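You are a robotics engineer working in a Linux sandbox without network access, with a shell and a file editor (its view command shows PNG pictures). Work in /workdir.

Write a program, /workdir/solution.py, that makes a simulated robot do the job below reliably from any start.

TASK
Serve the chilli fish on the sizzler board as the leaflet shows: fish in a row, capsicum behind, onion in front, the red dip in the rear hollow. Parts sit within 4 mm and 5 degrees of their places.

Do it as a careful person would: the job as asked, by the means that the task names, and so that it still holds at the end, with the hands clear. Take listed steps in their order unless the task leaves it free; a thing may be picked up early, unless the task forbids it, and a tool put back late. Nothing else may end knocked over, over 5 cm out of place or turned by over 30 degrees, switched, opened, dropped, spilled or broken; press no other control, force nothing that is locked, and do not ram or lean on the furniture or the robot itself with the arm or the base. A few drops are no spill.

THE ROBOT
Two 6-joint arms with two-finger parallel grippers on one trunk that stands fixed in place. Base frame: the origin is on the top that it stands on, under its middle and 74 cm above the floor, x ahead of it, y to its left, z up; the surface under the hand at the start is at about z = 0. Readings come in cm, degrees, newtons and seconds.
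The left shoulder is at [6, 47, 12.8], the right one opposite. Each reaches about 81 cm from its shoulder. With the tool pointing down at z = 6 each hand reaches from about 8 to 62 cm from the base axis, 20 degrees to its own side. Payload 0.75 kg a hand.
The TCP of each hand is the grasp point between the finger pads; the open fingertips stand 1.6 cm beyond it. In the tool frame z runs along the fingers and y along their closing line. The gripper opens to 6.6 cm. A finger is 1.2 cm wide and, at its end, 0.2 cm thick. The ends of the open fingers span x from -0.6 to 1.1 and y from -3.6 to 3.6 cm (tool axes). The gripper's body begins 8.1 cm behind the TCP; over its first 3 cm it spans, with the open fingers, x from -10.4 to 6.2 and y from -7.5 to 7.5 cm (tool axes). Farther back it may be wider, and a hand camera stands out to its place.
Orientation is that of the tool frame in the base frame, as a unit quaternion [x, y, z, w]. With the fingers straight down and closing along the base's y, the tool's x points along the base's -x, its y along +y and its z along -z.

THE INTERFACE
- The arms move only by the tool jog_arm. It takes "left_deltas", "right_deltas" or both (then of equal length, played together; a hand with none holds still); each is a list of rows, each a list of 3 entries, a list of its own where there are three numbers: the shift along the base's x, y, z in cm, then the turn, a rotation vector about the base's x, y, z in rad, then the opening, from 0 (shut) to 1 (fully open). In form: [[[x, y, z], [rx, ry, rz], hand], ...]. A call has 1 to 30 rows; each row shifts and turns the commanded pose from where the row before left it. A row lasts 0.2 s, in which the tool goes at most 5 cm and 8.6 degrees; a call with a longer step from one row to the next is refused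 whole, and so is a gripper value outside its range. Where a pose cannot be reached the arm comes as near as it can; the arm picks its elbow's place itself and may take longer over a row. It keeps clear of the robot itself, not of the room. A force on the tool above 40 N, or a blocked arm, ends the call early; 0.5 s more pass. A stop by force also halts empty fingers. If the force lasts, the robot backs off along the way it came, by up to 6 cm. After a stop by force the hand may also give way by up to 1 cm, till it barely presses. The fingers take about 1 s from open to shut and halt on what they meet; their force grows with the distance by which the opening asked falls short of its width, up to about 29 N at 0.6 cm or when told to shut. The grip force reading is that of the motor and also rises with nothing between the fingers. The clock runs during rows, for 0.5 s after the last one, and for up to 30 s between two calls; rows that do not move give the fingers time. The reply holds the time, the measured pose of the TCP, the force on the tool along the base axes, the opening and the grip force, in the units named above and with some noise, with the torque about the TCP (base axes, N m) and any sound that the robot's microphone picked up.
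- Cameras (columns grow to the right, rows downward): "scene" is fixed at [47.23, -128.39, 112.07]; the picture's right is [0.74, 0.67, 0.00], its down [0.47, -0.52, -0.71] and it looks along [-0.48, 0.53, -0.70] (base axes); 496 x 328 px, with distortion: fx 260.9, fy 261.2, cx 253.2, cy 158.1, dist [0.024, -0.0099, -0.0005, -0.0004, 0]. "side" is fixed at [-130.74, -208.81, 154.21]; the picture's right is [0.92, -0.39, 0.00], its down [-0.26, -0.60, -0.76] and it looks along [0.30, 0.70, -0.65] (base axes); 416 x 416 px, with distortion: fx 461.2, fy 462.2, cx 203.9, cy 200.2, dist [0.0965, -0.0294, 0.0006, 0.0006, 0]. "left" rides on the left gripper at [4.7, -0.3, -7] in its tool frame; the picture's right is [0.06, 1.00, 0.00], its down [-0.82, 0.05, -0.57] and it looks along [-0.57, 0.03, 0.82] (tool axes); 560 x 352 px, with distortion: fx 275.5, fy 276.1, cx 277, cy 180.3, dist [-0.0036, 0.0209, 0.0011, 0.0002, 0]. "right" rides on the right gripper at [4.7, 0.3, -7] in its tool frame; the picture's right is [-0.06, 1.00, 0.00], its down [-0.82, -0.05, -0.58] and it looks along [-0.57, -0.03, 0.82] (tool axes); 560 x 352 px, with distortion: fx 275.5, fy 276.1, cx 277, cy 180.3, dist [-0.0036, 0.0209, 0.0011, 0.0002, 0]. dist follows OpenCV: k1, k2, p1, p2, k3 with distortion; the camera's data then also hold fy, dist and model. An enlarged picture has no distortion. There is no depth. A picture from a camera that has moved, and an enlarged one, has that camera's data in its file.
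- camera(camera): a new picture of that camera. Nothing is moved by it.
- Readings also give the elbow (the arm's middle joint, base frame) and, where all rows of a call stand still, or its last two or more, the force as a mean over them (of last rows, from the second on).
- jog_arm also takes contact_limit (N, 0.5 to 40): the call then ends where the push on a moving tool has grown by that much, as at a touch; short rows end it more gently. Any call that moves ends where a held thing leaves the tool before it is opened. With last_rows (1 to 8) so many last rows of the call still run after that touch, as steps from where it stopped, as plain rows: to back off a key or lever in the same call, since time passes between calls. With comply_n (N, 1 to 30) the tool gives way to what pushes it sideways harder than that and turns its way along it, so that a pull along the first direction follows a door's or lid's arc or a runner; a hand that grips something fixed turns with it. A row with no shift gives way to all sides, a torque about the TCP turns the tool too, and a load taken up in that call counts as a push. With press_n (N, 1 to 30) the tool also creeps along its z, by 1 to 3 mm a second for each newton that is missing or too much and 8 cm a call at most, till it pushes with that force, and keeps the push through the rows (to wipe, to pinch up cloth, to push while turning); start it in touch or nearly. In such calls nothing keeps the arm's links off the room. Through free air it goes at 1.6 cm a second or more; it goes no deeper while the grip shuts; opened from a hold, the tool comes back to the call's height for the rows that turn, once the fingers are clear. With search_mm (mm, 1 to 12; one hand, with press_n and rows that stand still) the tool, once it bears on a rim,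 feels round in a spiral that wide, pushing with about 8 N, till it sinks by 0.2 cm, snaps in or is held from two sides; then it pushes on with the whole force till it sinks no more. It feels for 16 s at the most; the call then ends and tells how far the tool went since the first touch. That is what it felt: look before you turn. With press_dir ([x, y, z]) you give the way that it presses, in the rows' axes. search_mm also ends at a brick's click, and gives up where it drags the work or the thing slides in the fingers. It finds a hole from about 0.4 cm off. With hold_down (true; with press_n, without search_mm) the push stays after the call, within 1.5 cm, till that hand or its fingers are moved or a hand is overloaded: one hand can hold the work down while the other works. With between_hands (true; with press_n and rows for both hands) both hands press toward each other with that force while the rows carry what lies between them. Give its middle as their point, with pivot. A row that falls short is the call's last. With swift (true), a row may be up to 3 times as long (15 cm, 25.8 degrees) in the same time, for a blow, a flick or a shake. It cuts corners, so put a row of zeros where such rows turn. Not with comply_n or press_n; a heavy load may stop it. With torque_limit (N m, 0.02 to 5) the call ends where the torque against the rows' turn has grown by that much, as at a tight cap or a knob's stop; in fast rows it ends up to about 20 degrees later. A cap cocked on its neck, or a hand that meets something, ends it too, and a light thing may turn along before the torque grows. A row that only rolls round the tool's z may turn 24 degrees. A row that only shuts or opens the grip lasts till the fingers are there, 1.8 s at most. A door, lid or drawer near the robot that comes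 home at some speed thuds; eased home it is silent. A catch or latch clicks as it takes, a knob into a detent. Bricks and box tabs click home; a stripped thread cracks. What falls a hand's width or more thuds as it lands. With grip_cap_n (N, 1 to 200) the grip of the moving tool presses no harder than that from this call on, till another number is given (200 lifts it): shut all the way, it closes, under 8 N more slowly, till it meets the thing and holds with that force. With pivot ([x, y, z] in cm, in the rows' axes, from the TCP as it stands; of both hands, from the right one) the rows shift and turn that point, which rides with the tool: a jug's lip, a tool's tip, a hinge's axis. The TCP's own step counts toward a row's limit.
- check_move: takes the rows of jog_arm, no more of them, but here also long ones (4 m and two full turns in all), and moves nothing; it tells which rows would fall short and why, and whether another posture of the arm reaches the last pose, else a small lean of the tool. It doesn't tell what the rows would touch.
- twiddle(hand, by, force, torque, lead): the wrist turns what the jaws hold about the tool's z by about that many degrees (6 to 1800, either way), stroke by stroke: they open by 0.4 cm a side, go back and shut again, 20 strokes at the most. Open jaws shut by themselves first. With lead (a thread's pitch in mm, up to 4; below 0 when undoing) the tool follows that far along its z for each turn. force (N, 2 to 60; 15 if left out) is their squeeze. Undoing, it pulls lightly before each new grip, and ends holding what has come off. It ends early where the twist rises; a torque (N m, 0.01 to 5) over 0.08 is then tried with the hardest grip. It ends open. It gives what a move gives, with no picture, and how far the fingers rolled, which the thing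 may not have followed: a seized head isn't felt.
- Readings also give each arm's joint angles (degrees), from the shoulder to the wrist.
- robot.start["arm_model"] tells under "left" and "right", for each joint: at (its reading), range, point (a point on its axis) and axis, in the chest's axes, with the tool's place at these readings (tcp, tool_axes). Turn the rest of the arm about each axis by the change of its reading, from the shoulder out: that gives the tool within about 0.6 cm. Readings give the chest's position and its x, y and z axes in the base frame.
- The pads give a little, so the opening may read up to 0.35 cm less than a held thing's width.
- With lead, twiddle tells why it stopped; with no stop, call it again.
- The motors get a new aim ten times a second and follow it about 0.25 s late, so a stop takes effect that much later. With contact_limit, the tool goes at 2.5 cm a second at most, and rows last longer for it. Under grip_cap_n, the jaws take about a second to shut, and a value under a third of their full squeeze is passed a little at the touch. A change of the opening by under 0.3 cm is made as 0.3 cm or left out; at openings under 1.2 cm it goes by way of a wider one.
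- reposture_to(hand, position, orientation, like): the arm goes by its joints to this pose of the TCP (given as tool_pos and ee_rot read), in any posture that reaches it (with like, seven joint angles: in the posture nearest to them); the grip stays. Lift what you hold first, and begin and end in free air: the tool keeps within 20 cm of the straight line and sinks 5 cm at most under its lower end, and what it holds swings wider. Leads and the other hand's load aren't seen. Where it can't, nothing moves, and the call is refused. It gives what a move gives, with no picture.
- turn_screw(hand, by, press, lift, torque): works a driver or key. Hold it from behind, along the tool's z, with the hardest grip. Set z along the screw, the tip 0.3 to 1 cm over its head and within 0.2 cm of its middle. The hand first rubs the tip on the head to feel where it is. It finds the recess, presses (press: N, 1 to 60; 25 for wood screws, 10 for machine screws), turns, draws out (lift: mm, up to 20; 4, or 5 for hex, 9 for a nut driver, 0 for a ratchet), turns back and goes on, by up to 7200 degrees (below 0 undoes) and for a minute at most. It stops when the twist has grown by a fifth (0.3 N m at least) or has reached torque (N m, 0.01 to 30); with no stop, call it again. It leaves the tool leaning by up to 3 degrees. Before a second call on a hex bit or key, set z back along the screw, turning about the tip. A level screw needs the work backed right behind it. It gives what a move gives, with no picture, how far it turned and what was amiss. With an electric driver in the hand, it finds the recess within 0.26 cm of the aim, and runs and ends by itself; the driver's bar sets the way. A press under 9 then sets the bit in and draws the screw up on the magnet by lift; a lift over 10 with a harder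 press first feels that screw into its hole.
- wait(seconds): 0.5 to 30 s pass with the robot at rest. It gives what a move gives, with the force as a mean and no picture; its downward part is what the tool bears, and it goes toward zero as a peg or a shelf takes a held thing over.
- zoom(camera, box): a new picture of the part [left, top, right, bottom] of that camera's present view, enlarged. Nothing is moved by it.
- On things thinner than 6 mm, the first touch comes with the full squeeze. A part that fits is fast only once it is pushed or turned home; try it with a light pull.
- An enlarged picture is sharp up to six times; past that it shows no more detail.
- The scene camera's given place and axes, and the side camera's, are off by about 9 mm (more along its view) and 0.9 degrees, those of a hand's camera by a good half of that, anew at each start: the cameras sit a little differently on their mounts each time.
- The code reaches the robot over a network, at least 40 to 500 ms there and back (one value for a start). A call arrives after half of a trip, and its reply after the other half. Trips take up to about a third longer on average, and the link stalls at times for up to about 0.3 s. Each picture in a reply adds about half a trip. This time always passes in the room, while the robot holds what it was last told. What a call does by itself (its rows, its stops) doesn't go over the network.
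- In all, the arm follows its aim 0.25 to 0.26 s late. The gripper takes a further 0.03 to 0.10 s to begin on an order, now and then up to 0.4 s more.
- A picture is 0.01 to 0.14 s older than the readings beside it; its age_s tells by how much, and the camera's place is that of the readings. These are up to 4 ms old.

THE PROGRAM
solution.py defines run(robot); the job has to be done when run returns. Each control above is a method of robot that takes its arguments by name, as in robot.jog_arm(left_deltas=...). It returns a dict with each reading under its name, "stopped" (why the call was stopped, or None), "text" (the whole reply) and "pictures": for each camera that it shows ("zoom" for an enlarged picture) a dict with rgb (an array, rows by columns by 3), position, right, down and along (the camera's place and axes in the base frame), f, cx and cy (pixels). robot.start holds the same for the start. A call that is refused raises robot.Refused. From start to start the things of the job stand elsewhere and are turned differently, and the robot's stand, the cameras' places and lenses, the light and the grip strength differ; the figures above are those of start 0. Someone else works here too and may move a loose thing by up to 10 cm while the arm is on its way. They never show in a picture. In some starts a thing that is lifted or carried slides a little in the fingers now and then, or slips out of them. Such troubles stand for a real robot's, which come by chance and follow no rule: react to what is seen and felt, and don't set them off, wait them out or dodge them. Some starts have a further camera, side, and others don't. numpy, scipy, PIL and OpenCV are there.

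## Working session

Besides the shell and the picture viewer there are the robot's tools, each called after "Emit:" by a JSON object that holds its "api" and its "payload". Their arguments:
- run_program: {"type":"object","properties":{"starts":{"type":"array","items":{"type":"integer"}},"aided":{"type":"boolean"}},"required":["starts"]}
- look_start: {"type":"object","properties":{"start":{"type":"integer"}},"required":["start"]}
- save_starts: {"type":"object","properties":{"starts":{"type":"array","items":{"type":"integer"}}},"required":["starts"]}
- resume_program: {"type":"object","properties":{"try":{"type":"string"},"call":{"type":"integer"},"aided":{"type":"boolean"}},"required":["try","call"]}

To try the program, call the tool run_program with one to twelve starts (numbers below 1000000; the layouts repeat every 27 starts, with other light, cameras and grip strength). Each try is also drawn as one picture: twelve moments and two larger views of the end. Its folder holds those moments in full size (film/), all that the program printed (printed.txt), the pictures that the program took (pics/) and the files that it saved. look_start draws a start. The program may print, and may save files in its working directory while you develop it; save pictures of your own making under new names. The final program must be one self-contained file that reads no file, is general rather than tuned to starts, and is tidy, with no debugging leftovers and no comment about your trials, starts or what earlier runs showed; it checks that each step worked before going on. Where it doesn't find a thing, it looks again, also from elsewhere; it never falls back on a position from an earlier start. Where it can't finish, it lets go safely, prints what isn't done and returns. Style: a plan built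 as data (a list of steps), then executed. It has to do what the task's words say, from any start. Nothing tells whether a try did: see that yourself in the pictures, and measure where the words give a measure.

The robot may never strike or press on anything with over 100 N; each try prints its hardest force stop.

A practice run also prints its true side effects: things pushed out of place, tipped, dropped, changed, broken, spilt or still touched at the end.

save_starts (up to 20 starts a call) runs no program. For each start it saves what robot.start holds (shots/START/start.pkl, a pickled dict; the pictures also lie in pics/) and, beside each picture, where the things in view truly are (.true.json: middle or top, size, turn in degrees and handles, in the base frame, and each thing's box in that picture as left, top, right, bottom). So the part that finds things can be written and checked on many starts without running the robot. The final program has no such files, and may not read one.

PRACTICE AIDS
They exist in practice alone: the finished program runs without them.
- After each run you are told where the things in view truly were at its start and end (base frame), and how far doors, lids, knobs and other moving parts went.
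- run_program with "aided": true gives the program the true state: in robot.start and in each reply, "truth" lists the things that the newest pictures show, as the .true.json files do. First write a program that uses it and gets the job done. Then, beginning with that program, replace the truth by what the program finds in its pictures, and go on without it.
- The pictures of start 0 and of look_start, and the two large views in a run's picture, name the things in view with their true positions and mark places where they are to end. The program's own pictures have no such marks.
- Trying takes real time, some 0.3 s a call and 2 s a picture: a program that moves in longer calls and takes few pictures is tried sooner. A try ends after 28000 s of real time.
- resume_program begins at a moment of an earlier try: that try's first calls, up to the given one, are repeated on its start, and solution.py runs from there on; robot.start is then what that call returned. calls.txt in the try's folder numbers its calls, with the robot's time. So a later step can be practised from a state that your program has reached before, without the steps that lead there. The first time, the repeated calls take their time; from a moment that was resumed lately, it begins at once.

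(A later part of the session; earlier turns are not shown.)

```bash
cd /workdir && cat src/55_kinds.py src/65_route.py src/80_plan.py
```

```text
# ------------------------------------------------------------------ kinds of things and how to take them

TIP = np.array([0.3, 0.0, 1.6])

# How far a finger opens beyond a thing, how far it then keeps from others (below 0: it may ease them aside),
# and what that costs in a plan.
Room = collections.namedtuple("Room", "opening keep cost")
ROOMS = [Room(0.7, 0.35, 0.0), Room(0.45, 0.2, 0.6), Room(0.27, 0.1, 2.0), Room(0.2, 0.0, 7.0), Room(0.2, -0.3, 10.0)]

# Kinds whose colour is also found on another.
LOOKALIKES = [("spoon", "dish"), ("lime", "capsicum")]

Grip = collections.namedtuple("Grip", "tool pinch width cost")
Blot = collections.namedtuple("Blot", "colour length width z x")


def hand_cloud(gap, shut):
    """Points on the lower faces of the hand, and where its fingertips pass as they close from gap to shut."""
    finger = [block(np.linspace(-0.3, 0.95, 4), (shut / 2, (shut + gap) / 4 + 0.1), [TIP[2]])]
    for rise in (0, 0.3, 0.6, 1.0, 1.5, 2.0, 2.7, 3.5, 5.0):
        xs = np.linspace(-0.3 - 0.37 * rise, 0.95 + 0.2 * rise, 4)
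        finger += [block(xs, [gap / 2 + 0.2 + 0.43 * rise], [TIP[2] - rise]), block(xs[::3], [gap / 2], [TIP[2] - rise])]
    finger = np.vstack(finger)
    body = block(np.linspace(-10.4, 6.2, 6), np.linspace(-7.5, 7.5, 6), [-8.1])
    return np.vstack([finger, finger * [1, -1, 1], body, block((3, 6.5), (-2.5, 0, 2.5), [-6])])


def pinches(point, yaw, width, tips, cost=0.0, roll=0.0, leans=range(-30, 31, 10)):
    """Grips that close on a point of a thing, along its y turned by yaw and roll, from both sides and leaning.

    tips gives, for some heights of the fingertips over the thing's foot, what they cost in a plan.
    """
    grips = []
    for tip, extra in tips.items():
        pinch = np.r_[point[:2], max(point[2], tip + 0.25)]
        line = flat(*pinch, yaw) @ pose(rotation=turn([np.radians(roll), 0, 0]))
        for lean in leans:
            sine, cosine = np.sin(np.radians(lean)), np.cos(np.radians(lean))
            aside = 0.5 * sine
            depth = (pinch[2] - tip - abs(0.6 * sine) + aside * sine) / cosine
            pad = TIP + [aside, 0, -depth]
            price = cost + extra + lean ** 2 / (200 if lean > 0 else 150 if roll else 400)
            grips += [Grip(line @ tool_pose((0, 0, 0), side, lean) @ pose(-pad), pinch, width, price) for side in (0, 180)]
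    return grips


def layers(points, heights):
    """The outlines of a rounded body, each with the height that it reaches."""
    hulls = [cv2.convexHull(np.float32(points[points[:, 2] >= low, :2]))[:, 0] for low in (0, *heights[:-1])]
    return [at_height(hull, high) for hull, high in zip(hulls, heights)]


class Kind:
    """What is known of a kind of thing.

    shape is its outline in a close picture, afar that in a survey, and blot the patch of colour that it is
    found by. levels are its tops and hollows, later ones drawn over earlier ones. bears tells whether others
    stand on it, and turns in how many ways it looks the same. A kind that may tumble has a body, which is its
    shape from all sides, and lies, the turns from which the search for its pose begins. A kind that is seated
    in a hollow may brush the hollow's edge with the fingers, is rubbed to and fro till it sinks in, and is
    let go from a small drop.
    """

    def __init__(self, name, count, shape, blot, levels, grips=(), force=5, bears=False, turns=1, body=None, lies=(),
                 afar=None, brush=0.0, rubs=(), drop=0.0):
        self.name, self.count, self.shape, self.blot, self.levels = name, count, shape, blot, levels
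        self.grips, self.force, self.bears, self.turns, self.afar = grips, force, bears, turns, afar or shape
        self.body, self.lies, self.brush, self.rubs, self.drop = body, lies, brush, rubs, drop
        self.cloud = np.vstack([*levels, *(level * [0.85, 0.85, 0] for level in levels)])
        self.middle = np.array([blot.x, 0, blot.z])
        self.hands = [np.array([place(grip.tool, hand_cloud(opening(grip, room), grip.width)) for grip in grips])
                      for room in ROOMS]

    def may_lie_on(self, other):
        if other.name == self.name or (self.name, other.name) in LOOKALIKES:
            return False
        return other.bears or bool(self.lies and other.lies is PIECE_LIES)


class Tumbled(Kind):
    """A thing that has come to lie at a pose in its level frame. It is taken where its kind's first grip pinches it."""

    def __init__(self, kind, lie):
        grip = kind.grips[0]
        self.lie, self.points = lie, place(lie, kind.cloud if kind.turns > 1 else kind.body.points)
        pinch, top, leans = place(lie, grip.pinch), self.points[:, 2].max(), range(-45, 40, 10)
        tips = {max(pinch[2] - 0.7, 0.3): 0, max(pinch[2] - 0.3, 0.5): 0.8}
        ends = pinches(pinch, 90, grip.width - 0.1, tips, leans=leans)
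        sides = pinches(self.points.mean(0), 0, np.ptp(self.points[:, 1]), tips, 3.0)
        super().__init__(kind.name, 0, Posed(kind.body, lie), kind.blot._replace(z=place(lie, kind.middle)[2]),
                         layers(self.points, (top - 0.6, top - 0.3, top)), ends + sides, kind.force)

    def righted(self, most):
        """Its pose over a floor when it is rolled toward upright, by so many degrees at the most."""
        roll = np.clip(np.arctan2(self.lie[1, 2], self.lie[2, 2]), *np.radians([-most, most]))
        frame = pose(rotation=turn([roll, 0, 0])) @ pose(-self.middle)
        return moved(frame, (0.1 - place(frame, self.points)[:, 2].min()) * UP)


def opening(grip, room):
    return min(grip.width + 2 * room.opening, FULL_GAP)


def lies(sides, tilts):
    """Turns by some rolls and pitches, each way round."""
    return [flat(yaw=side) @ pose(rotation=turn(np.radians([*tilt, 0]))) for side in sides for tilt in tilts]


LEVEL_LIES = [flat(), flat(z=1.6)]
PIECE_LIES = lies((0, 180), [(roll, 0) for roll in range(0, 360, 45)] + [(0, 35), (0, -35)])


def chunk(name, colour, fringe):
    skin = Skin(chunk_arch(), colour, fringe)
    corners = pinches((0, 1.0, 0.8), 90, 3.8, {0.25: 0, 0.45: 1.0}, 0.2)
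    flanks = pinches((0, 0.35, 0.8), 90, 3.65, {0.25: 0}, 1.5, leans=(-10, 0, 10))
    across = pinches((0, 0, 1.4), 0, 2.45, {0.5: 0, 0.85: 0.3, 1.1: 0.8, 1.35: 2.5})
    return Kind(name, 2, skin, Blot("is " + name, 3.3, 2.2, 1.2, 0), layers(skin.points, (1.1, 1.4, 1.7)),
                flanks + corners + across, body=chunk_body("is " + name), lies=PIECE_LIES)


def fish():
    skin, tips = fish_skin(), {0.4: 0, 0.65: 0.3, 1.0: 0.8, 1.45: 4.0}
    lengthwise = [pinches((0, y, 1.3), 90, 4.55, tips, cost) for y, cost in ((0.35, 0), (0, 0.6), (0.7, 0.7))]
    across = [pinches((x, 0.08, 1.3), 0, 3.3, tips, cost) for x, cost in ((0, 0.2), (-0.6, 0.8), (0.6, 0.8))]
    return Kind("fish", 5, skin, Blot("is fish", 4.2, 3.0, 1.2, 0), layers(skin.points, (1.6, 1.9, 2.2, 2.45)),
                sum(lengthwise + across, []), body=skin, lies=PIECE_LIES)


def lime():
    rim = Patch(circle(1.935), 2.2, "pith", 0.25)
    return Kind("lime", 1, rim, Blot("is lime", 3.9, 3.9, 2.0, 0), [at_height(circle(2.03), 2.2)],
                pinches((0, 0, 1.9), 0, 4.05, {1.1: 0, 1.5: 1.0}), turns=24, body=rim,
                lies=LEVEL_LIES + lies((0, 90, 180, 270), [(28, 0)]), afar=Patch(circle(1.625), 2.15, "flesh", 0.25))


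def spoon():
    handle = [pinches((x, 0, 0.9), 0, 1.4, {0.4: 0, 0.75: 1.0, 1.1: 2.5}, cost) for x, cost in ((2.3, 0), (3.8, 1.0))]
    neck = pinches((-0.7, 0, 0.7), 0, 0.75, {0.45: 0}, 5.0)
    levels = [at_height(rounded_box(6, 0.75, 0.3) + [-2, 0], 1.2), at_height(circle(1.0) * [2.7, 1.9] + [-6.7, 0], 1.2),
              at_height(rounded_box(8.7, 1.35, 0.2) + [5.03, 0], 1.42)]
    return Kind("spoon", 1, Spoon(), Blot("is handle", 8.6, 1.6, 1.0, 5.03), levels, sum(handle, neck), force=15)


def dip(name, shape):
    return Kind(name + " dip", 1, shape, Blot("is " + name, 4.8, 4.8, 2.7, 0), [at_height(circle(2.8), 3.4)],
                pinches((0, 0, 3.3), 0, 5.6, {2.2: 0}), force=10, turns=24, body=shape, lies=LEVEL_LIES)


# The hollows of the board, as x, y, z and yaw in its frame.
DISH_SEAT = (-4.5, 2.6, 1.4, 0)
SPOON_SEAT = (-4.8, -7.8, 1.4, 0)
HOLLOWS = {"chilli dip": (13.8, 6.8, 1.4, 0), "soy dip": (13.8, -0.2, 1.4, 0), "lime": (13.8, -7.0, 1.4, 0)}

KINDS = {kind.name: kind for kind in [
    Kind("board", 1, BOARD_SHAPE, Blot("is wood", 36.6, 22, 2.0, 0),
         [at_height(rounded_box(36.6, 22, 1.3), 2.0), place(flat(*DISH_SEAT), at_height(rounded_box(22.8, 13.9, 1.5), 0)),
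          place(flat(*SPOON_SEAT), at_height(rounded_box(20, 4.4, 1), 0)),
          *(place(flat(*seat), at_height(circle(radius), 0)) for seat, radius in zip(HOLLOWS.values(), (2.3, 2.3, 1.8)))],
         bears=True, turns=2),
    Kind("tray", 2, Patch(rounded_box(24, 30, 1.6), 1.3, "pale"), Blot("is tray", 24, 30, 1.0, 0),
         [at_height(rounded_box(24, 30, 1.6), 1.3), at_height(rounded_box(23.3, 29.3, 1.3), 0.4)], bears=True, turns=2),
    Kind("dish", 1, Leaf(LEAF_EDGE, 0.45, "leaf"), Blot("is leaf", 18.8, 10.2, 0.45, 0),
         [at_height(rounded_box(26.6, 4.4, 0.5), 2.0), at_height(rounded_box(23.4, 14.5, 2), 2.0),
          at_height(rounded_box(21.7, 12.8, 1.4), 0.45)],
         [grip for wall in (1, -1) for roll, cost in ((18, 0), (10, 3), (2, 7))
          for grip in pinches((0, 6.75 * wall, 1.3), 0, 0.7, {0.55: 0}, cost, -roll * wall, range(-35, 36, 5))],
         force=200, bears=True, brush=0.45, rubs=[(0, 0), (0, -0.45), (0, 0.4)], drop=0.25),
    dip("chilli", Dip(2.62, "bright red", -0.45)),
    dip("soy", Dip(2.79, "dark", 0.2)),
    chunk("capsicum", "green", -0.5),
    chunk("onion", "purple", -0.3),
    fish(),
    lime(),
    spoon(),
]}


# ------------------------------------------------------------------ choosing grips and ways

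# A place for a thing: its pose on the bearer that it is measured against, and what using it costs in a plan.
Station = collections.namedtuple("Station", "bearer frame cost")
Leg = collections.namedtuple("Leg", "arm grip start end cost")

LEG_COST = 5.0
BOARD_RESTS = [(9.2, -7.7), (9.6, 8.2)]
TRAY_RESTS = [(x, y) for x in (-7.5, 0, 7.5) for y in (-10, -3.5, 3.5, 10)]


def rests(scene, thing, relief):
    """Free, level places on the board and the trays where a thing can wait for another grip."""
    spots = [(bearer, spot) for bearer in scene.all("board") for spot in BOARD_RESTS]
    spots += [(bearer, spot) for bearer in scene.all("tray") for spot in TRAY_RESTS]
    inside = np.vstack([thing.kind.cloud * share for share in (1.1, 0.7, 0.4)])
    floors, stations = Relief([bearer.levels() for bearer in scene.bearers(thing.kind)]), []
    for bearer, spot in spots:
        for yaw in range(0, 360, 30):
            frame = bearer.frame @ flat(*spot, 0, yaw)
            frame[2, 3] = floors.top(frame[:3, 3])
            footprint = place(frame, inside)
            even = relief.top(footprint, 0.35).max() - floors.top(place(frame, inside * 0.6)).min() < 0.05
            if even and frame[2, 3] in (np.float32(0.4), 2.0):
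                stations.append(Station(bearer, frame, 0.0))
    return stations


def room_costs(kind, frames, grips, relief):
    """For grips on a thing at some poses, the index of the most room that the hand finds; len(ROOMS) for none."""
    rooms = np.full(len(grips), len(ROOMS))
    for index in reversed(range(len(ROOMS))):
        chosen = np.flatnonzero(rooms == index + 1)
        points = kind.hands[index][grips[chosen]] @ frames[chosen, :3, :3].transpose(0, 2, 1) + frames[chosen, None, :3, 3]
        clear = (points[..., 2] + kind.brush > relief.top(points, ROOMS[index].keep) + 0.12).all(1)
        rooms[chosen[clear]] = index
    return rooms


def room_for(kind, frame, grip, relief):
    index = room_costs(kind, frame[None], np.array([[other is grip for other in kind.grips].index(True)]), relief)[0]
    return ROOMS[index] if index < len(ROOMS) else None


def shunned(tools, mishaps, spread=1):
    """A cost on tool poses near those at which something went wrong."""
    cost = np.zeros(tools.shape[:-2])
    for mishap in mishaps:
        distance = np.linalg.norm(tools[..., :3, 3] - mishap[:3, 3], axis=-1)
        twist = np.linalg.norm(tools[..., :3, :3] - mishap[:3, :3], axis=(-2, -1))
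        cost += 2.5 * np.exp(-((distance / 0.7) ** 2 + (twist / 0.4) ** 2) / spread ** 2)
    return cost


def first_leg(scene, arms, thing, goal, mishaps):
    """The first pick and put of the cheapest route that takes a thing to a station, by way of rests if need be.

    A tumbled thing is rolled over at a rest instead, best on a free part of a tray.
    """
    kind, relief = thing.kind, scene.relief(thing)
    turns = [flat(yaw=yaw) for yaw in np.arange(kind.turns) * 360 / kind.turns]
    between = rests(scene, thing, relief)
    if isinstance(kind, Tumbled):
        rolls = [(kind.righted(80), 0.0), (kind.righted(66), 1.5)]
        ends = [Station(rest.bearer, rest.frame @ roll, cost + 6 * (relief.top(rest.frame[:3, 3], 4.0) > 0.5))
                for roll, cost in rolls for rest in between]
    else:
        ends = [goal._replace(frame=goal.frame @ spin) for spin in turns]
    stations = [Station(None, thing.frame @ spin, np.inf) for spin in turns] + ends + between
    starts, goals = slice(0, len(turns)), slice(len(turns), len(turns) + len(ends))
    frames = np.array([station.frame for station in stations])
    tools = frames[:, None] @ np.array([grip.tool for grip in kind.grips])
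    costs = np.array([2 * np.maximum(arm.strain(tools), arm.strain(moved(tools, 5 * UP))) for arm in arms])
    where, which = np.nonzero(np.isfinite(costs).any(0))
    rooms = np.concatenate([room_costs(kind, frames[where[first:first + 500]], which[first:first + 500], relief)
                            for first in range(0, len(where) + 1, 500)])
    costs[:, where, which] += np.array([room.cost for room in ROOMS] + [np.inf])[rooms]
    costs += shunned(tools, mishaps) + [grip.cost / 2 + LEG_COST / 2 for grip in kind.grips]
    extra = np.array([station.cost for station in stations])
    to_go = np.full(len(stations), np.inf)
    for _ in range(4):
        to_go[goals] = 0
        onward = costs + (to_go + extra)[:, None]
        to_go = (costs + onward.min(1, keepdims=True)).min((0, 2))
    total = costs[:, starts] + onward.min(1, keepdims=True)
    arm, start, grip = np.unravel_index(total.argmin(), total.shape)
    return Leg(arms[arm], kind.grips[grip], frames[start], stations[onward[arm, :, grip].argmin()], total.min())


# ------------------------------------------------------------------ the plan

# What goes on what, its seat there (x, y, z, yaw), and how many cm and degrees it may be off.
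Step = collections.namedtuple("Step", "what on seat shift twist")

PLAN = [
    Step("dish", "board", DISH_SEAT, 0.23, 1.25),
    *(Step("fish", "dish", (4.1 * slot, 0, 0.5, 90), 0.275, 3.0) for slot in range(-2, 3)),
    *(Step("capsicum", "dish", (x, 4.1, 0.5, 0), 0.275, 3.0) for x in (-4.5, 4.5)),
    *(Step("onion", "dish", (x, -4.1, 0.5, 0), 0.275, 3.0) for x in (-4.5, 4.5)),
    *(Step(dip, "board", HOLLOWS[dip], 0.25, 3.0) for dip in ("soy dip", "chilli dip")),
    Step("spoon", "board", SPOON_SEAT, 0.25, 2.5),
    Step("lime", "board", HOLLOWS["lime"], 0.25, 3.0),
]


def run(robot):
    waiter = Waiter(robot, PLAN)
    for stage in (waiter.work, waiter.leave):
        try:
            stage()
        except (Trouble, robot.Refused) as trouble:
            print("Cannot go on:", trouble)
    for step in PLAN:
        if step not in waiter.served:
            reason = waiter.troubles.get(step, "it was not reached")
            print("Not done: %s on the %s at (%.1f, %.1f): %s" % (step.what, step.on, *step.seat[:2], reason))
```

```bash
cd /workdir && cat src/60_scene.py src/45_sight.py
```

```text
# ------------------------------------------------------------------ the table and what is on it

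class Thing:
    def __init__(self, kind, frame):
        self.kind, self.frame = kind, frame
        self.upright = not kind.lies        # whether it is known not to have tumbled

    def cloud(self):
        return place(self.frame, self.kind.cloud)

    def levels(self):
        return [place(self.frame, level) for level in self.kind.levels]

    def outside(self, spot):
        """How far a spot lies outside of the thing, seen from above; below 0 within it."""
        hull = cv2.convexHull(np.float32(self.cloud()[:, :2]))
        return -cv2.pointPolygonTest(hull, (float(spot[0]), float(spot[1])), True)


class Relief:
    """A map of heights, from the levels of some bodies."""
    cell, corner, size = 0.1, np.array([0.0, -80.0]), (800, 1600)

    def __init__(self, bodies):
        self.maps = {0: np.zeros(self.size, np.float32)}
        for levels in bodies:
            layer = np.zeros(self.size, np.float32)
            for level in levels:
                corners = np.int32((level[:, :2] - self.corner) / self.cell * 16)[:, ::-1]
                cv2.fillConvexPoly(layer, np.ascontiguousarray(corners), float(level[:, 2].max()), shift=4)
            np.maximum(self.maps[0], layer, out=self.maps[0])

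    def top(self, points, keep=0):
        """The greatest height within keep cm of points; the least if keep is below 0."""
        if keep not in self.maps:
            spread = cv2.dilate if keep > 0 else cv2.erode
            self.maps[keep] = spread(self.maps[0], disc(2 * round(abs(keep) / self.cell) + 1))
        cells = np.clip(np.rint((points[..., :2] - self.corner) / self.cell), 0, np.array(self.size) - 1).astype(int)
        return self.maps[keep][cells[..., 0], cells[..., 1]]


def cloth_levels(views):
    """The outline of the napkin, as something to keep the fingers off."""
    overhead = Overhead(views, "is cloth", 0.5)
    labels, count = ndimage.label(ndimage.binary_opening(closed(np.float32(overhead.value)) > 0.5, iterations=5))
    sizes = np.bincount(labels.ravel())[1:]
    if count == 0 or sizes.max() * overhead.cell ** 2 < 80:
        return []
    return [at_height(cv2.convexHull(np.float32(overhead.grid[labels == sizes.argmax() + 1][:, :2]))[:, 0], 0.9)]


class Scene:
    """The things on the table as last seen, all standing level at the height of what is under them.

    With tumbled, a patch of the right colour counts as a thing even if the upright outline does not fit it.
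    """

    def __init__(self, views, before=None, tumbled=False):
        self.things, self.fixtures = [], before.fixtures if before else []
        for kind in KINDS.values():
            self.find(kind, views, before.all(kind.name) if before else [])
            if self.all("board") and not self.fixtures:
                shoulders = [at_height(circle(13) + view.arm.shoulder[:2], 1.1) for view in (views[0], views[-1])]
                self.fixtures = [shoulders, self.leaflet_levels(), cloth_levels(views)]
        for kind in KINDS.values():
            if tumbled and kind.lies and kind.name in self.missing():
                self.add(kind, [(score, patch) for patch, score in self.patches(kind, views, 0.12)])

    def all(self, name):
        return [thing for thing in self.things if thing.kind.name == name]

    def one(self, name):
        if not self.all(name):
            raise Trouble("the %s is not to be seen" % name)
        return self.all(name)[0]

    def missing(self):
        return [name for name, kind in KINDS.items() if len(self.all(name)) < kind.count]

    def leaflet_levels(self):
        """The leaflet leans back behind the board: steps that keep the hands out of that space."""
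        x, y = self.one("board").frame[:2, 3]
        return [at_height(rounded_box(40, 44, 1) + [x + 36 + 0.72 * z, y], z + 1) for z in range(26)]

    def relief(self, without=None):
        return Relief(self.fixtures + [thing.levels() for thing in self.things if thing is not without])

    def bearers(self, kind):
        """The things that one of a kind may stand on."""
        return [thing for thing in self.things if thing.kind.bears and thing.kind is not kind and kind.grips]

    def bearer_of(self, thing):
        """What a thing stands on, or else the bearer nearest to it."""
        spot = place(thing.frame, thing.kind.middle)
        return min(self.bearers(thing.kind), key=lambda bearer: (max(bearer.outside(spot), 0), -bearer.frame[2, 3]))

    def standing(self, kind, frame):
        """A pose set level on what lies under it."""
        spread = block((-0.25, 0, 0.25), (-0.25, 0, 0.25), [0]) * [kind.blot.length, kind.blot.width, 0]
        foot = place(frame, kind.middle + spread)
        result = levelled(frame, kind.middle)
        result[2, 3] = np.median(Relief([thing.levels() for thing in self.bearers(kind)]).top(foot))
        return result

    def in_front(self, thing):
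        """The clouds of the things that may hide some of a thing."""
        return [other.cloud() for other in self.things
                if other is not thing and other.kind.grips and not (other.kind.bears and thing.kind.grips)]

    def patches(self, kind, views, least, besides=None):
        """The free patches that have a kind's colour and size, each with its score of at least so much."""
        blot, found = kind.blot, []
        floor = Relief([thing.levels() for thing in self.bearers(kind)]).top(Overhead.grid)
        overhead = Overhead(views, blot.colour, ndimage.median_filter(floor, 7) + blot.z)
        if kind.grips:
            green = kind.name in ("dish", "lime", "capsicum")
            overhead.value[Relief(self.fixtures).top(overhead.grid, 0.8) > (0 if green else 1)] = 0
            sweeps = [[0] if kind.turns > 2 else range(0, 180, 5 if blot.length > 6 else 20)]
        else:
            sweeps = [range(-135, -45, 3), range(-45, 45, 3)]
        for yaws in sweeps:
            found += [(frame, score) for frame, score in overhead.find(blot.length, blot.width, yaws, kind.count + 8)
                      if score > least and not self.taken(kind, frame, besides)][:kind.count + 1]
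        return found

    def find(self, kind, views, earlier):
        """Adds the things of a kind that the views show: where they last were, or else where their colour is."""
        fits = [self.refine(kind, thing.frame, views) for thing in earlier]
        candidates = [(found.share ** 2, found.frame) for found in fits if found.share > 0.5]
        note("keep", kind.name, np.array([found.share for found in fits]))  #DBG
        if sum(found.share > 0.7 for found in fits) < kind.count:
            for patch, score in self.patches(kind, views, 0.3):
                found = self.settle(kind, patch, views)
                note("find", kind.name, "%.2f" % score, patch[:2, 3], "%.2f" % found.share)  #DBG
                if found.share > 0.45:
                    candidates.append((score * found.share, found.frame))
        self.add(kind, candidates)

    def add(self, kind, candidates):
        """Adds the things of a kind that are still missing, at the free poses with the best scores."""
        for _, frame in sorted(candidates, key=lambda candidate: -candidate[0]):
            if kind.name in self.missing() and not self.taken(kind, frame @ flat(kind.blot.x)):
                self.things.append(Thing(kind, self.standing(kind, frame)))

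    def taken(self, kind, patch, besides=None):
        """Whether a patch of colour belongs to a fixture or to a thing already found."""
        spot = patch[:3, 3]
        if self.fixtures and Relief(self.fixtures).top(spot) > 1:
            return True
        rivals = [thing for thing in self.things if thing is not besides and not kind.may_lie_on(thing.kind)]
        return any(thing.outside(spot) < 0.3 for thing in rivals)

    def refine(self, kind, frame, views):
        """Fits a kind's outline near a pose, in the views that show that place best."""
        chosen = nearest(views, place(frame, kind.middle), 3 if kind.grips else 10)
        for reach in (1.0, 0.5):
            found = fit(kind.afar, chosen, self.standing(kind, frame), (1, 1, 0.1, 0.005, 0.005, 0.3), reach,
                        self.in_front(Thing(kind, frame)), kind.middle)
            frame = found.frame
        return found

    def settle(self, kind, patch, views):
        """Fits a kind's outline, either way round, to a patch of its colour."""
        fits = [self.refine(kind, patch @ flat(yaw=side) @ flat(-kind.blot.x), views)
                for side in ((0, 180) if kind.turns == 1 else (0,))]
        if kind.name == "spoon":
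            return max(fits, key=lambda found: edge_strength(
                BOWL_SHAPE, nearest(views, place(found.frame, BOWL_SHAPE.points.mean(0))), found.frame))
        return max(fits, key=lambda found: found.share)

    def examine(self, thing, views):
        """Finds, from some close views, how a thing lies that may have tumbled."""
        kind, fits = thing.kind, []
        patches = [patch for patch, _ in self.patches(kind, views, 0.12, thing) if apart(patch, thing.frame) < 4]
        if not patches:
            raise Trouble("the %s is not where it was" % kind.name)
        others = [other.cloud() for other in self.things if other.kind.turns > 2 and other is not thing]
        for lie in kind.lies:
            frame = self.standing(kind, patches[0]) @ pose(kind.middle) @ lie @ pose(-kind.middle)
            for reach in (1.0, 0.5):
                found = fit(kind.body, views, frame, (0.8, 0.8, 0.6, 0.3, 0.3, 0.3), reach, others, kind.middle)
                frame = found.frame
            fits.append(found)
        found = max(fits, key=lambda found: found.share + 0.03 * (tilt_of(found.frame) < 12))
        note("   examine", kind.name, "best %.2f tilt %d" % (found.share, tilt_of(found.frame)), "upright %.2f" % max([0] + [f.share for f in fits if tilt_of(f.frame) < 12]), found.frame[:3, 3], truly(views[-1], thing, found.frame))  #DBG
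        if found.share < 0.5:
            raise Trouble("it cannot be made out how the %s lies" % kind.name)
        axis = found.frame[:3, 0] if kind.turns == 1 else np.cross(UP, found.frame[:3, 2])
        level = flat(*place(found.frame, kind.middle), np.degrees(np.arctan2(axis[1], axis[0])))
        thing.frame = self.standing(kind, level)
        lie = inverse(thing.frame) @ found.frame
        thing.upright = tilt_of(lie) < 12 and lie[2, 3] < 0.7
        if not thing.upright:
            thing.kind = Tumbled(kind, lie)

    def align(self, view, bearer, spot):
        """Corrects the arm's drift so that, round a spot, a bearer shows where it is known to stand. Gives the doubt."""
        pivot = place(inverse(bearer.frame), spot)
        sigma, others = (0.3, 0.3, 0.15, 0.01, 0.01, 0.01), self.in_front(bearer)
        reaches = (0.8, 0.3, 1.5) if bearer.kind.name == "board" else (0.8, 0.3)
        found = best((fit(bearer.kind.shape, [view], bearer.frame, sigma, reach, others, pivot) for reach in reaches), 0.7)
        note("   align", bearer.kind.name, "%.2f %d %.2f" % found[1:], offset(bearer.frame @ pose(pivot), found.frame @ pose(pivot)) * [1, 1, 1, 57, 57, 57])  #DBG
        if bearer.kind.name == "tray":
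            if found.count < 40 or np.linalg.norm(place(found.frame, pivot) - spot) > 0.6:
                return np.inf
        elif found.share < 0.4 and found.count > 30:
            raise Trouble("the %s is not where it was" % bearer.kind.name)
        if found.share < 0.55:
            return np.inf
        view.arm.drift = bearer.frame @ inverse(found.frame) @ view.arm.drift
        view.update()
        return found.doubt

    def sight(self, thing, view, enough=-1, reach=0.7):
        """Fits a standing thing in a view where it was last seen; if not enough of it fits, a little to any side."""
        kind, others = thing.kind, self.in_front(thing)
        sigma = (0.6, 0.6, 0.12, 0.01, 0.01, 0.2 if kind.turns == 1 else 0.001)
        shifts = at_height(np.r_[[[0, 0]], circle(0.9, 6)[:6]], 0)
        return best((fit(kind.shape, [view], moved(thing.frame, shift), sigma, reach, others, kind.middle)
                     for shift in shifts), enough)


def nearest(views, spot, count=3):
    """The views that show a spot from nearest and most steeply."""
    def merit(view):
        ring = spot + at_height(circle(2.5, 8), 0)
        return view.sees(ring).mean() ** 2 * unit(view.eye - spot)[2] ** 3 / np.linalg.norm(view.eye - spot)
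    return sorted(views, key=merit)[-count:]


# ------------------------------------------------------------------ finding and measuring

Match = collections.namedtuple("Match", "points normals pixels expected")
Fit = collections.namedtuple("Fit", "frame share count doubt")


def match_outline(shape, view, frame, reach, blocked=None):
    """Pairs the outline of a shape at a pose with the edges that a view shows near it."""
    points, normals = shape.outline(view, frame)
    field = view.colour(shape.colour_at(frame))
    visible, found, pixels = find_edges(view, field, place(frame, points), normals, reach, blocked)
    return Match(points[found], normals[found], pixels[found], visible.sum())


def cover(view, clouds):
    """The pixels behind the fingers and behind other things, which are given as convex clouds of points."""
    mask = np.zeros(view.hidden.shape, np.uint8)
    for cloud in clouds:
        if view.local(cloud)[:, 2].mean() > 2:
            cv2.fillConvexPoly(mask, cv2.convexHull(np.int32(np.clip(view.project(cloud), -20000, 20000))), 1)
    return np.maximum(view.hidden, cv2.dilate(mask, np.ones((5, 5), np.uint8)))


def fit(shape, views, guess, sigma, reach=0.5, others=(), pivot=(0, 0, 0)):
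    """The pose at which a shape's outline lies on the edges in some views, within reach cm of a guess.

    sigma tells how far the guess may be off at the shape's pivot: three shifts and three turns (rad).
    The result also tells what share of the outline in view fits, how many of its points are in view,
    and by how many cm a pixel's error could move the pivot sideways.
    """
    frame, about, fringe = guess, pose(pivot), shape.fringe
    scales = [view.focal / np.linalg.norm(view.eye - place(guess, pivot)) for view in views]
    covers = [cover(view, others) for view in views]
    for width in (reach, reach, reach / 2, min(reach / 3, 0.2), 0.12):
        reaches = [max(3, round(width * scale)) for scale in scales]
        matches = [match_outline(shape, view, frame, *rest) for view, *rest in zip(views, reaches, covers)]
        for _ in range(2):
            blocks, errors = [], []
            for view, match in zip(views, matches):
                points = place(frame, match.points)
                slope = view.slope(points, match.normals)
                blocks.append(np.c_[slope, np.cross(points - place(frame, pivot), slope), np.ones(len(points))])
                errors.append(((view.project(points) - match.pixels) * match.normals).sum(1) + fringe)
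            errors = np.concatenate(errors)
            prior = np.r_[offset(guess @ about, frame @ about), fringe - shape.fringe]
            step = robust_step(np.vstack(blocks), errors, max(reaches) / 3, prior, [*sigma, 0.4])
            frame, fringe = shifted(frame @ about, step[:6]) @ inverse(about), fringe + step[6]
    fitting = np.exp(-0.5 * (errors / max(1.3, 0.06 * max(scales))) ** 2)
    jacobian = np.vstack(blocks) * fitting[:, None]
    spread = np.linalg.inv(jacobian.T @ jacobian + np.diag(np.r_[sigma, 0.4] ** -2))[:2, :2]
    count = sum(match.expected for match in matches)
    return Fit(frame, fitting.sum() / max(count, 20), count, np.linalg.norm(spread, 2) ** 0.5)


def best(fits, enough):
    """Goes through fits till the share is enough. A later one is preferred only if it is clearly better."""
    found = None
    for other in fits:
        if found is None or other.share > found.share + 0.07:
            found = other
        if found.share > enough:
            break
    return found


class Trace(Shape):
    """The outline of a thing just as one view showed it. It holds for later views from the same side."""

    def __init__(self, shape, view, frame, others):
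        match = match_outline(shape, view, frame, 4, cover(view, others))
        rays = at_height((match.pixels - view.centre) / view.focal, 1)
        self.points = place(inverse(frame) @ view.frame, rays * view.local(place(frame, match.points))[:, 2:])
        self.normals, self.colour = match.normals, shape.colour_at(frame)

    def outline(self, view, frame):
        return self.points, self.normals


def edge_strength(shape, views, frame):
    """How clearly an outline shows as an edge, whether the inside is the darker or the lighter."""
    strengths = [0.0]
    for view in views:
        points, normals = shape.outline(view, frame)
        points = place(frame, points)
        steps = np.arange(-4, 4.1)[:, None] * view.focal / np.linalg.norm(view.eye - frame[:3, 3]) / 12
        lines = view.project(points)[:, None] + steps * normals[:, None]
        strengths += list(np.abs(np.diff(sample(view.colour(shape.colour), lines))).max(1)[view.sees(points)])
    return np.percentile(strengths, 35)


class Overhead:
    """A map of one colour seen from above, pieced together from views."""
    cell = 0.4
    grid = np.stack(np.broadcast_arrays(*np.meshgrid(np.arange(8, 62, cell), np.arange(-72, 76, cell)), 0.0), -1)

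    def __init__(self, views, colour, heights):
        points = self.grid + np.asarray(heights)[..., None] * UP
        total, self.seen = np.zeros(points.shape[:2]), np.zeros(points.shape[:2])
        for view in views:
            pixels = view.project(points)
            steep = np.clip(unit(view.eye - points)[..., 2] - 0.45, 0, 1)
            weight = (sample(view.hidden, pixels, 1) < 0.5) * steep ** 4
            total += weight * sample(view.colour(colour), pixels)
            self.seen += weight
        self.value = total / (self.seen + 1e-12)

    def find(self, length, width, yaws, count, border=1.1):
        """The level poses at which the colour best fills a box and not its border, each with its score up to 1."""
        votes = np.float32(np.where(self.seen > 1e-7, 2 * self.value - 1, 0 if length > 15 else -1))
        half = int((np.hypot(length, width) / 2 + border) / self.cell) + 2
        grid = np.stack(np.meshgrid(*[np.arange(-half, half + 1) * self.cell] * 2), -1)
        radius, scores = min(length / 2, width / 2, 2.5), []
        for yaw in yaws:
            local = np.abs(grid @ flat(yaw=yaw)[:2, :2]) - [length / 2 - radius, width / 2 - radius]
            beyond = np.linalg.norm(np.maximum(local, 0), axis=-1) + np.minimum(local.max(-1), 0) - radius
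            inside, outside = (beyond < 0) & (beyond > -3), (beyond > border / 3) & (beyond < border * 4 / 3)
            kernel = np.float32(inside / inside.sum() - outside / outside.sum()) / 2
            scores.append(cv2.filter2D(votes, -1, kernel, borderType=cv2.BORDER_CONSTANT))
        best, turns, found = np.max(scores, 0), np.argmax(scores, 0), []
        for _ in range(count):
            spot = np.unravel_index(best.argmax(), best.shape)
            found.append((flat(*self.grid[spot][:2], 0, yaws[turns[spot]]), best[spot]))
            best[np.linalg.norm(self.grid - self.grid[spot], axis=-1) < max(2.6, length / 2)] = -1
        return found
```

```bash
cd /workdir && ls runs | tail -30; ls runs/021_start30; cat dev/mk2.sh; cat dev/nn.sh; cat dev/log.py; cat dev/dbg.py; cat dev/z6.py
```

```text
017_start7
017_start8
017_start9
018_start0
019_start10
019_start2
019_start21
019_start26
019_start4
019_start9
020_start33
020_start34
020_start35
020_start36
020_start38
020_start39
020_start43
020_start44
020_start45
020_start51
021_start30
021_start32
021_start40
021_start41
021_start42
021_start46
021_start47
021_start49
021_start50
021_start61
calls.txt
film
film.png
fits.pkl
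log.pkl
notes.txt
pics
printed.txt
solution.py
#!/bin/bash
cd /workdir; cat src/[1-8]*.py dev/log.py dev/dbg.py $1 > solution.py; python3 -m py_compile solution.py
#!/bin/bash
# nn.sh run start from to
sed -n "$3,$4p" /workdir/runs/$1_start$2/notes.txt | grep -vE "^(keep|find)" | sed -E 's/ +/ /g;s/\[ /[/g;s/ \]/]/g;s/Room\(opening=//;s/, keep.*cost=[0-9.]+\)//' | cut -c1-${5:-190}
import pickle, time
class Logged:
    def __init__(s,robot):
        s._r=robot;s.start=robot.start;s.Refused=robot.Refused;s.log=[];s.tag=None
        s._add('start',{},robot.start)
    def _add(s,n,kw,o):
        c={k:v for k,v in o.items() if k!='pictures'}
        c['pictures']={k:{a:b for a,b in p.items() if a!='rgb'} for k,p in o.get('pictures',{}).items()}
        s.log.append(dict(call=n,kw=kw,out=c,tag=s.tag))
    def __getattr__(s,n):
        f=getattr(s._r,n)
        def g(**kw):
            o=f(**kw);s._add(n,kw,o);return o
        return g
    def dump(s):
        pickle.dump(s.log,open('log.pkl','wb'))
np.set_printoptions(precision=2,suppress=True,linewidth=200)
def note(*a):
    with open('notes.txt','a') as f: print(*[('%.2f'%x if isinstance(x,float) else x) for x in a],file=f)
def truly(view,thing,frame=None):
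    """truth of the thing relative to the true board, against the belief relative to the believed board"""
    r=view.arm.robot;T=r.log[-1]['out'].get('truth')
    if not T: return ''
    for t in T:
        if 'board' in t['name']: r.board=t
    frame=thing.frame if frame is None else frame;kind=thing.kind
    C=[t for t in T if kind.name in t['name']]
    if not C or not r.board: return ''
    B=W[0].scene.one('board').frame;M=B@inverse(flat(*r.board['centre'][:2],0,r.board['yaw']))
    c=place(frame,[0,0,kind.cloud[:,2].max()/2]);t=min(C,key=lambda t:np.linalg.norm(place(M,t['centre'])-c))
    return 'TRUE-est %s yaw %.1f tilt %s pic %d'%(place(M,t['centre'])-c,wrap(t['yaw']+yaw_of(M)-yaw_of(frame)),t['tilt'],len(r.log)-1)
W=[]
_init=Waiter.__init__
def _i(s,*a): W.append(s);_init(s,*a)
Waiter.__init__=_i
_run=run
def run(robot):
    robot=Logged(robot);robot.board=None
    for t in robot.start.get('truth',[]):
        if 'board' in t['name']: robot.board=t
    try: _run(robot)
    except Exception:
        import traceback;note('CRASH',traceback.format_exc());print('CRASH',traceback.format_exc()[-200:])
    finally: robot.dump()
FITS=[]
_fit=fit
def fit(shape,views,guess,sigma,reach=.5,others=(),pivot=(0,0,0)):
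    r=_fit(shape,views,guess,sigma,reach,others,pivot)
    if len(views)==1:
        v=views[0];FITS.append(dict(i=len(v.arm.robot.log)-1,kind=([k for k in KINDS if shape.colour in (KINDS[k].shape.colour,"grey" if k=="spoon" else 0) and (KINDS[k].shape is shape or isinstance(shape,Trace))]+['fish'])[0],trace=(shape.points,shape.normals) if isinstance(shape,Trace) else None,guess=guess,sigma=sigma,reach=reach,others=[np.float32(cv2.convexHull(np.float32(v.project(o)))) for o in others if v.local(o)[:,2].mean()>2],pivot=pivot,found=tuple(r),frame=v.frame,tool=v.tool,mount=v.arm.mount))
    return r
_dump=Logged.dump
def _d(s): _dump(s);pickle.dump(FITS,open('fits.pkl','wb'))
Logged.dump=_d
_go=Arm.go
def _g(s,goal,*a,**k):
    try: _go(s,goal,*a,**k)
    except Trouble:
        note('GO FAILED',len(s.robot.log),offset(s.pose,goal)*[1,1,1,57,57,57],goal[:3,3],s.force,s.strain(goal),np.degrees(s.reading));raise
Arm.go=_g
def _true(name,near=None):
    for e in reversed(W[0].arms[0].robot.log):
        C=[t for t in e['out'].get('truth') or [] if name in t['name'] and not(name=='spoon' and 0)]
        if near is not None: C=[t for t in C if np.hypot(*(np.array(t['centre'][:2])-near))<2]
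        if C: return min(C,key=lambda t:0 if near is None else np.hypot(*(np.array(t['centre'][:2])-near)))
        if near is not None and e['call']=='camera' and W[0].arms[0].robot.log[-1] is e and not FINAL: return None
FINAL=[]
def verdict(step):
    b=_true(step.on)
    if not b: return ''
    G=flat(*b['centre'][:2],b['foot_top_z'][0],b['yaw'])@flat(*step.seat);t=_true(step.what,G[:2,3])
    if not t: return 'far'
    d=place(inverse(flat(*G[:3,3],b['yaw'])),[*t['centre'][:2],t['foot_top_z'][0]])
    return '(%.1f %.1f %.1f|%d|%d)'%(*d,wrap(t['yaw']-yaw_of(G))*(KINDS[step.what].turns==1),t['tilt'])
_run2=run
def run(robot):
    _run2(robot);FINAL.append(1)
    s=' '.join(st.what[:2]+verdict(st) for st in PLAN);note('FINAL',s,'t=%d'%max(a.reply['t'] for a in W[0].arms),'spent',sum(W[0].spent.values()),'cpu %d'%time.process_time())
"""when do dish and board move, after the dish was served"""
import pickle,sys,glob,re,numpy as np
np.set_printoptions(precision=2,suppress=True,linewidth=200)
for run in sorted(sum([glob.glob('/workdir/runs/%s*'%p) for p in sys.argv[1:]],[])):
    L=pickle.load(open(run+'/log.pkl','rb'));N=open(run+'/notes.txt').read().split('\n')
    ctx={};leg='';what=''
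    for l in N:
        if l.startswith('CHECK'): what=l.split()[1]
        if l.startswith('LEG'): leg=what+' '+re.sub(r' +',' ',l)[4:]
        m=re.search(r'pic (\d+)',l)
        if m: ctx[int(m.group(1))]=(l.split()[0],leg)
    last={};print('==',run[-13:])
    for i,e in enumerate(L):
        for t in e['out'].get('truth') or []:
            k='board' if 'board' in t['name'] else 'dish' if 'dish' in t['name'] else None
            if not k: continue
            p=np.array(t['centre'][:2])
            if k in last and np.abs(p-last[k][0]).max()>.15:
                c=ctx.get(max([j for j in ctx if j<=i],default=0),('',''))
                if not c[1].startswith('dish') or k=='board': print(k,'pics %d-%d'%(last[k][1],i),p-last[k][0],c[0],c[1][:120])
                last[k]=(p,i)
            elif k not in last: last[k]=(p,i)
            elif (p==last[k][0]).all(): last[k]=(p,i)
```

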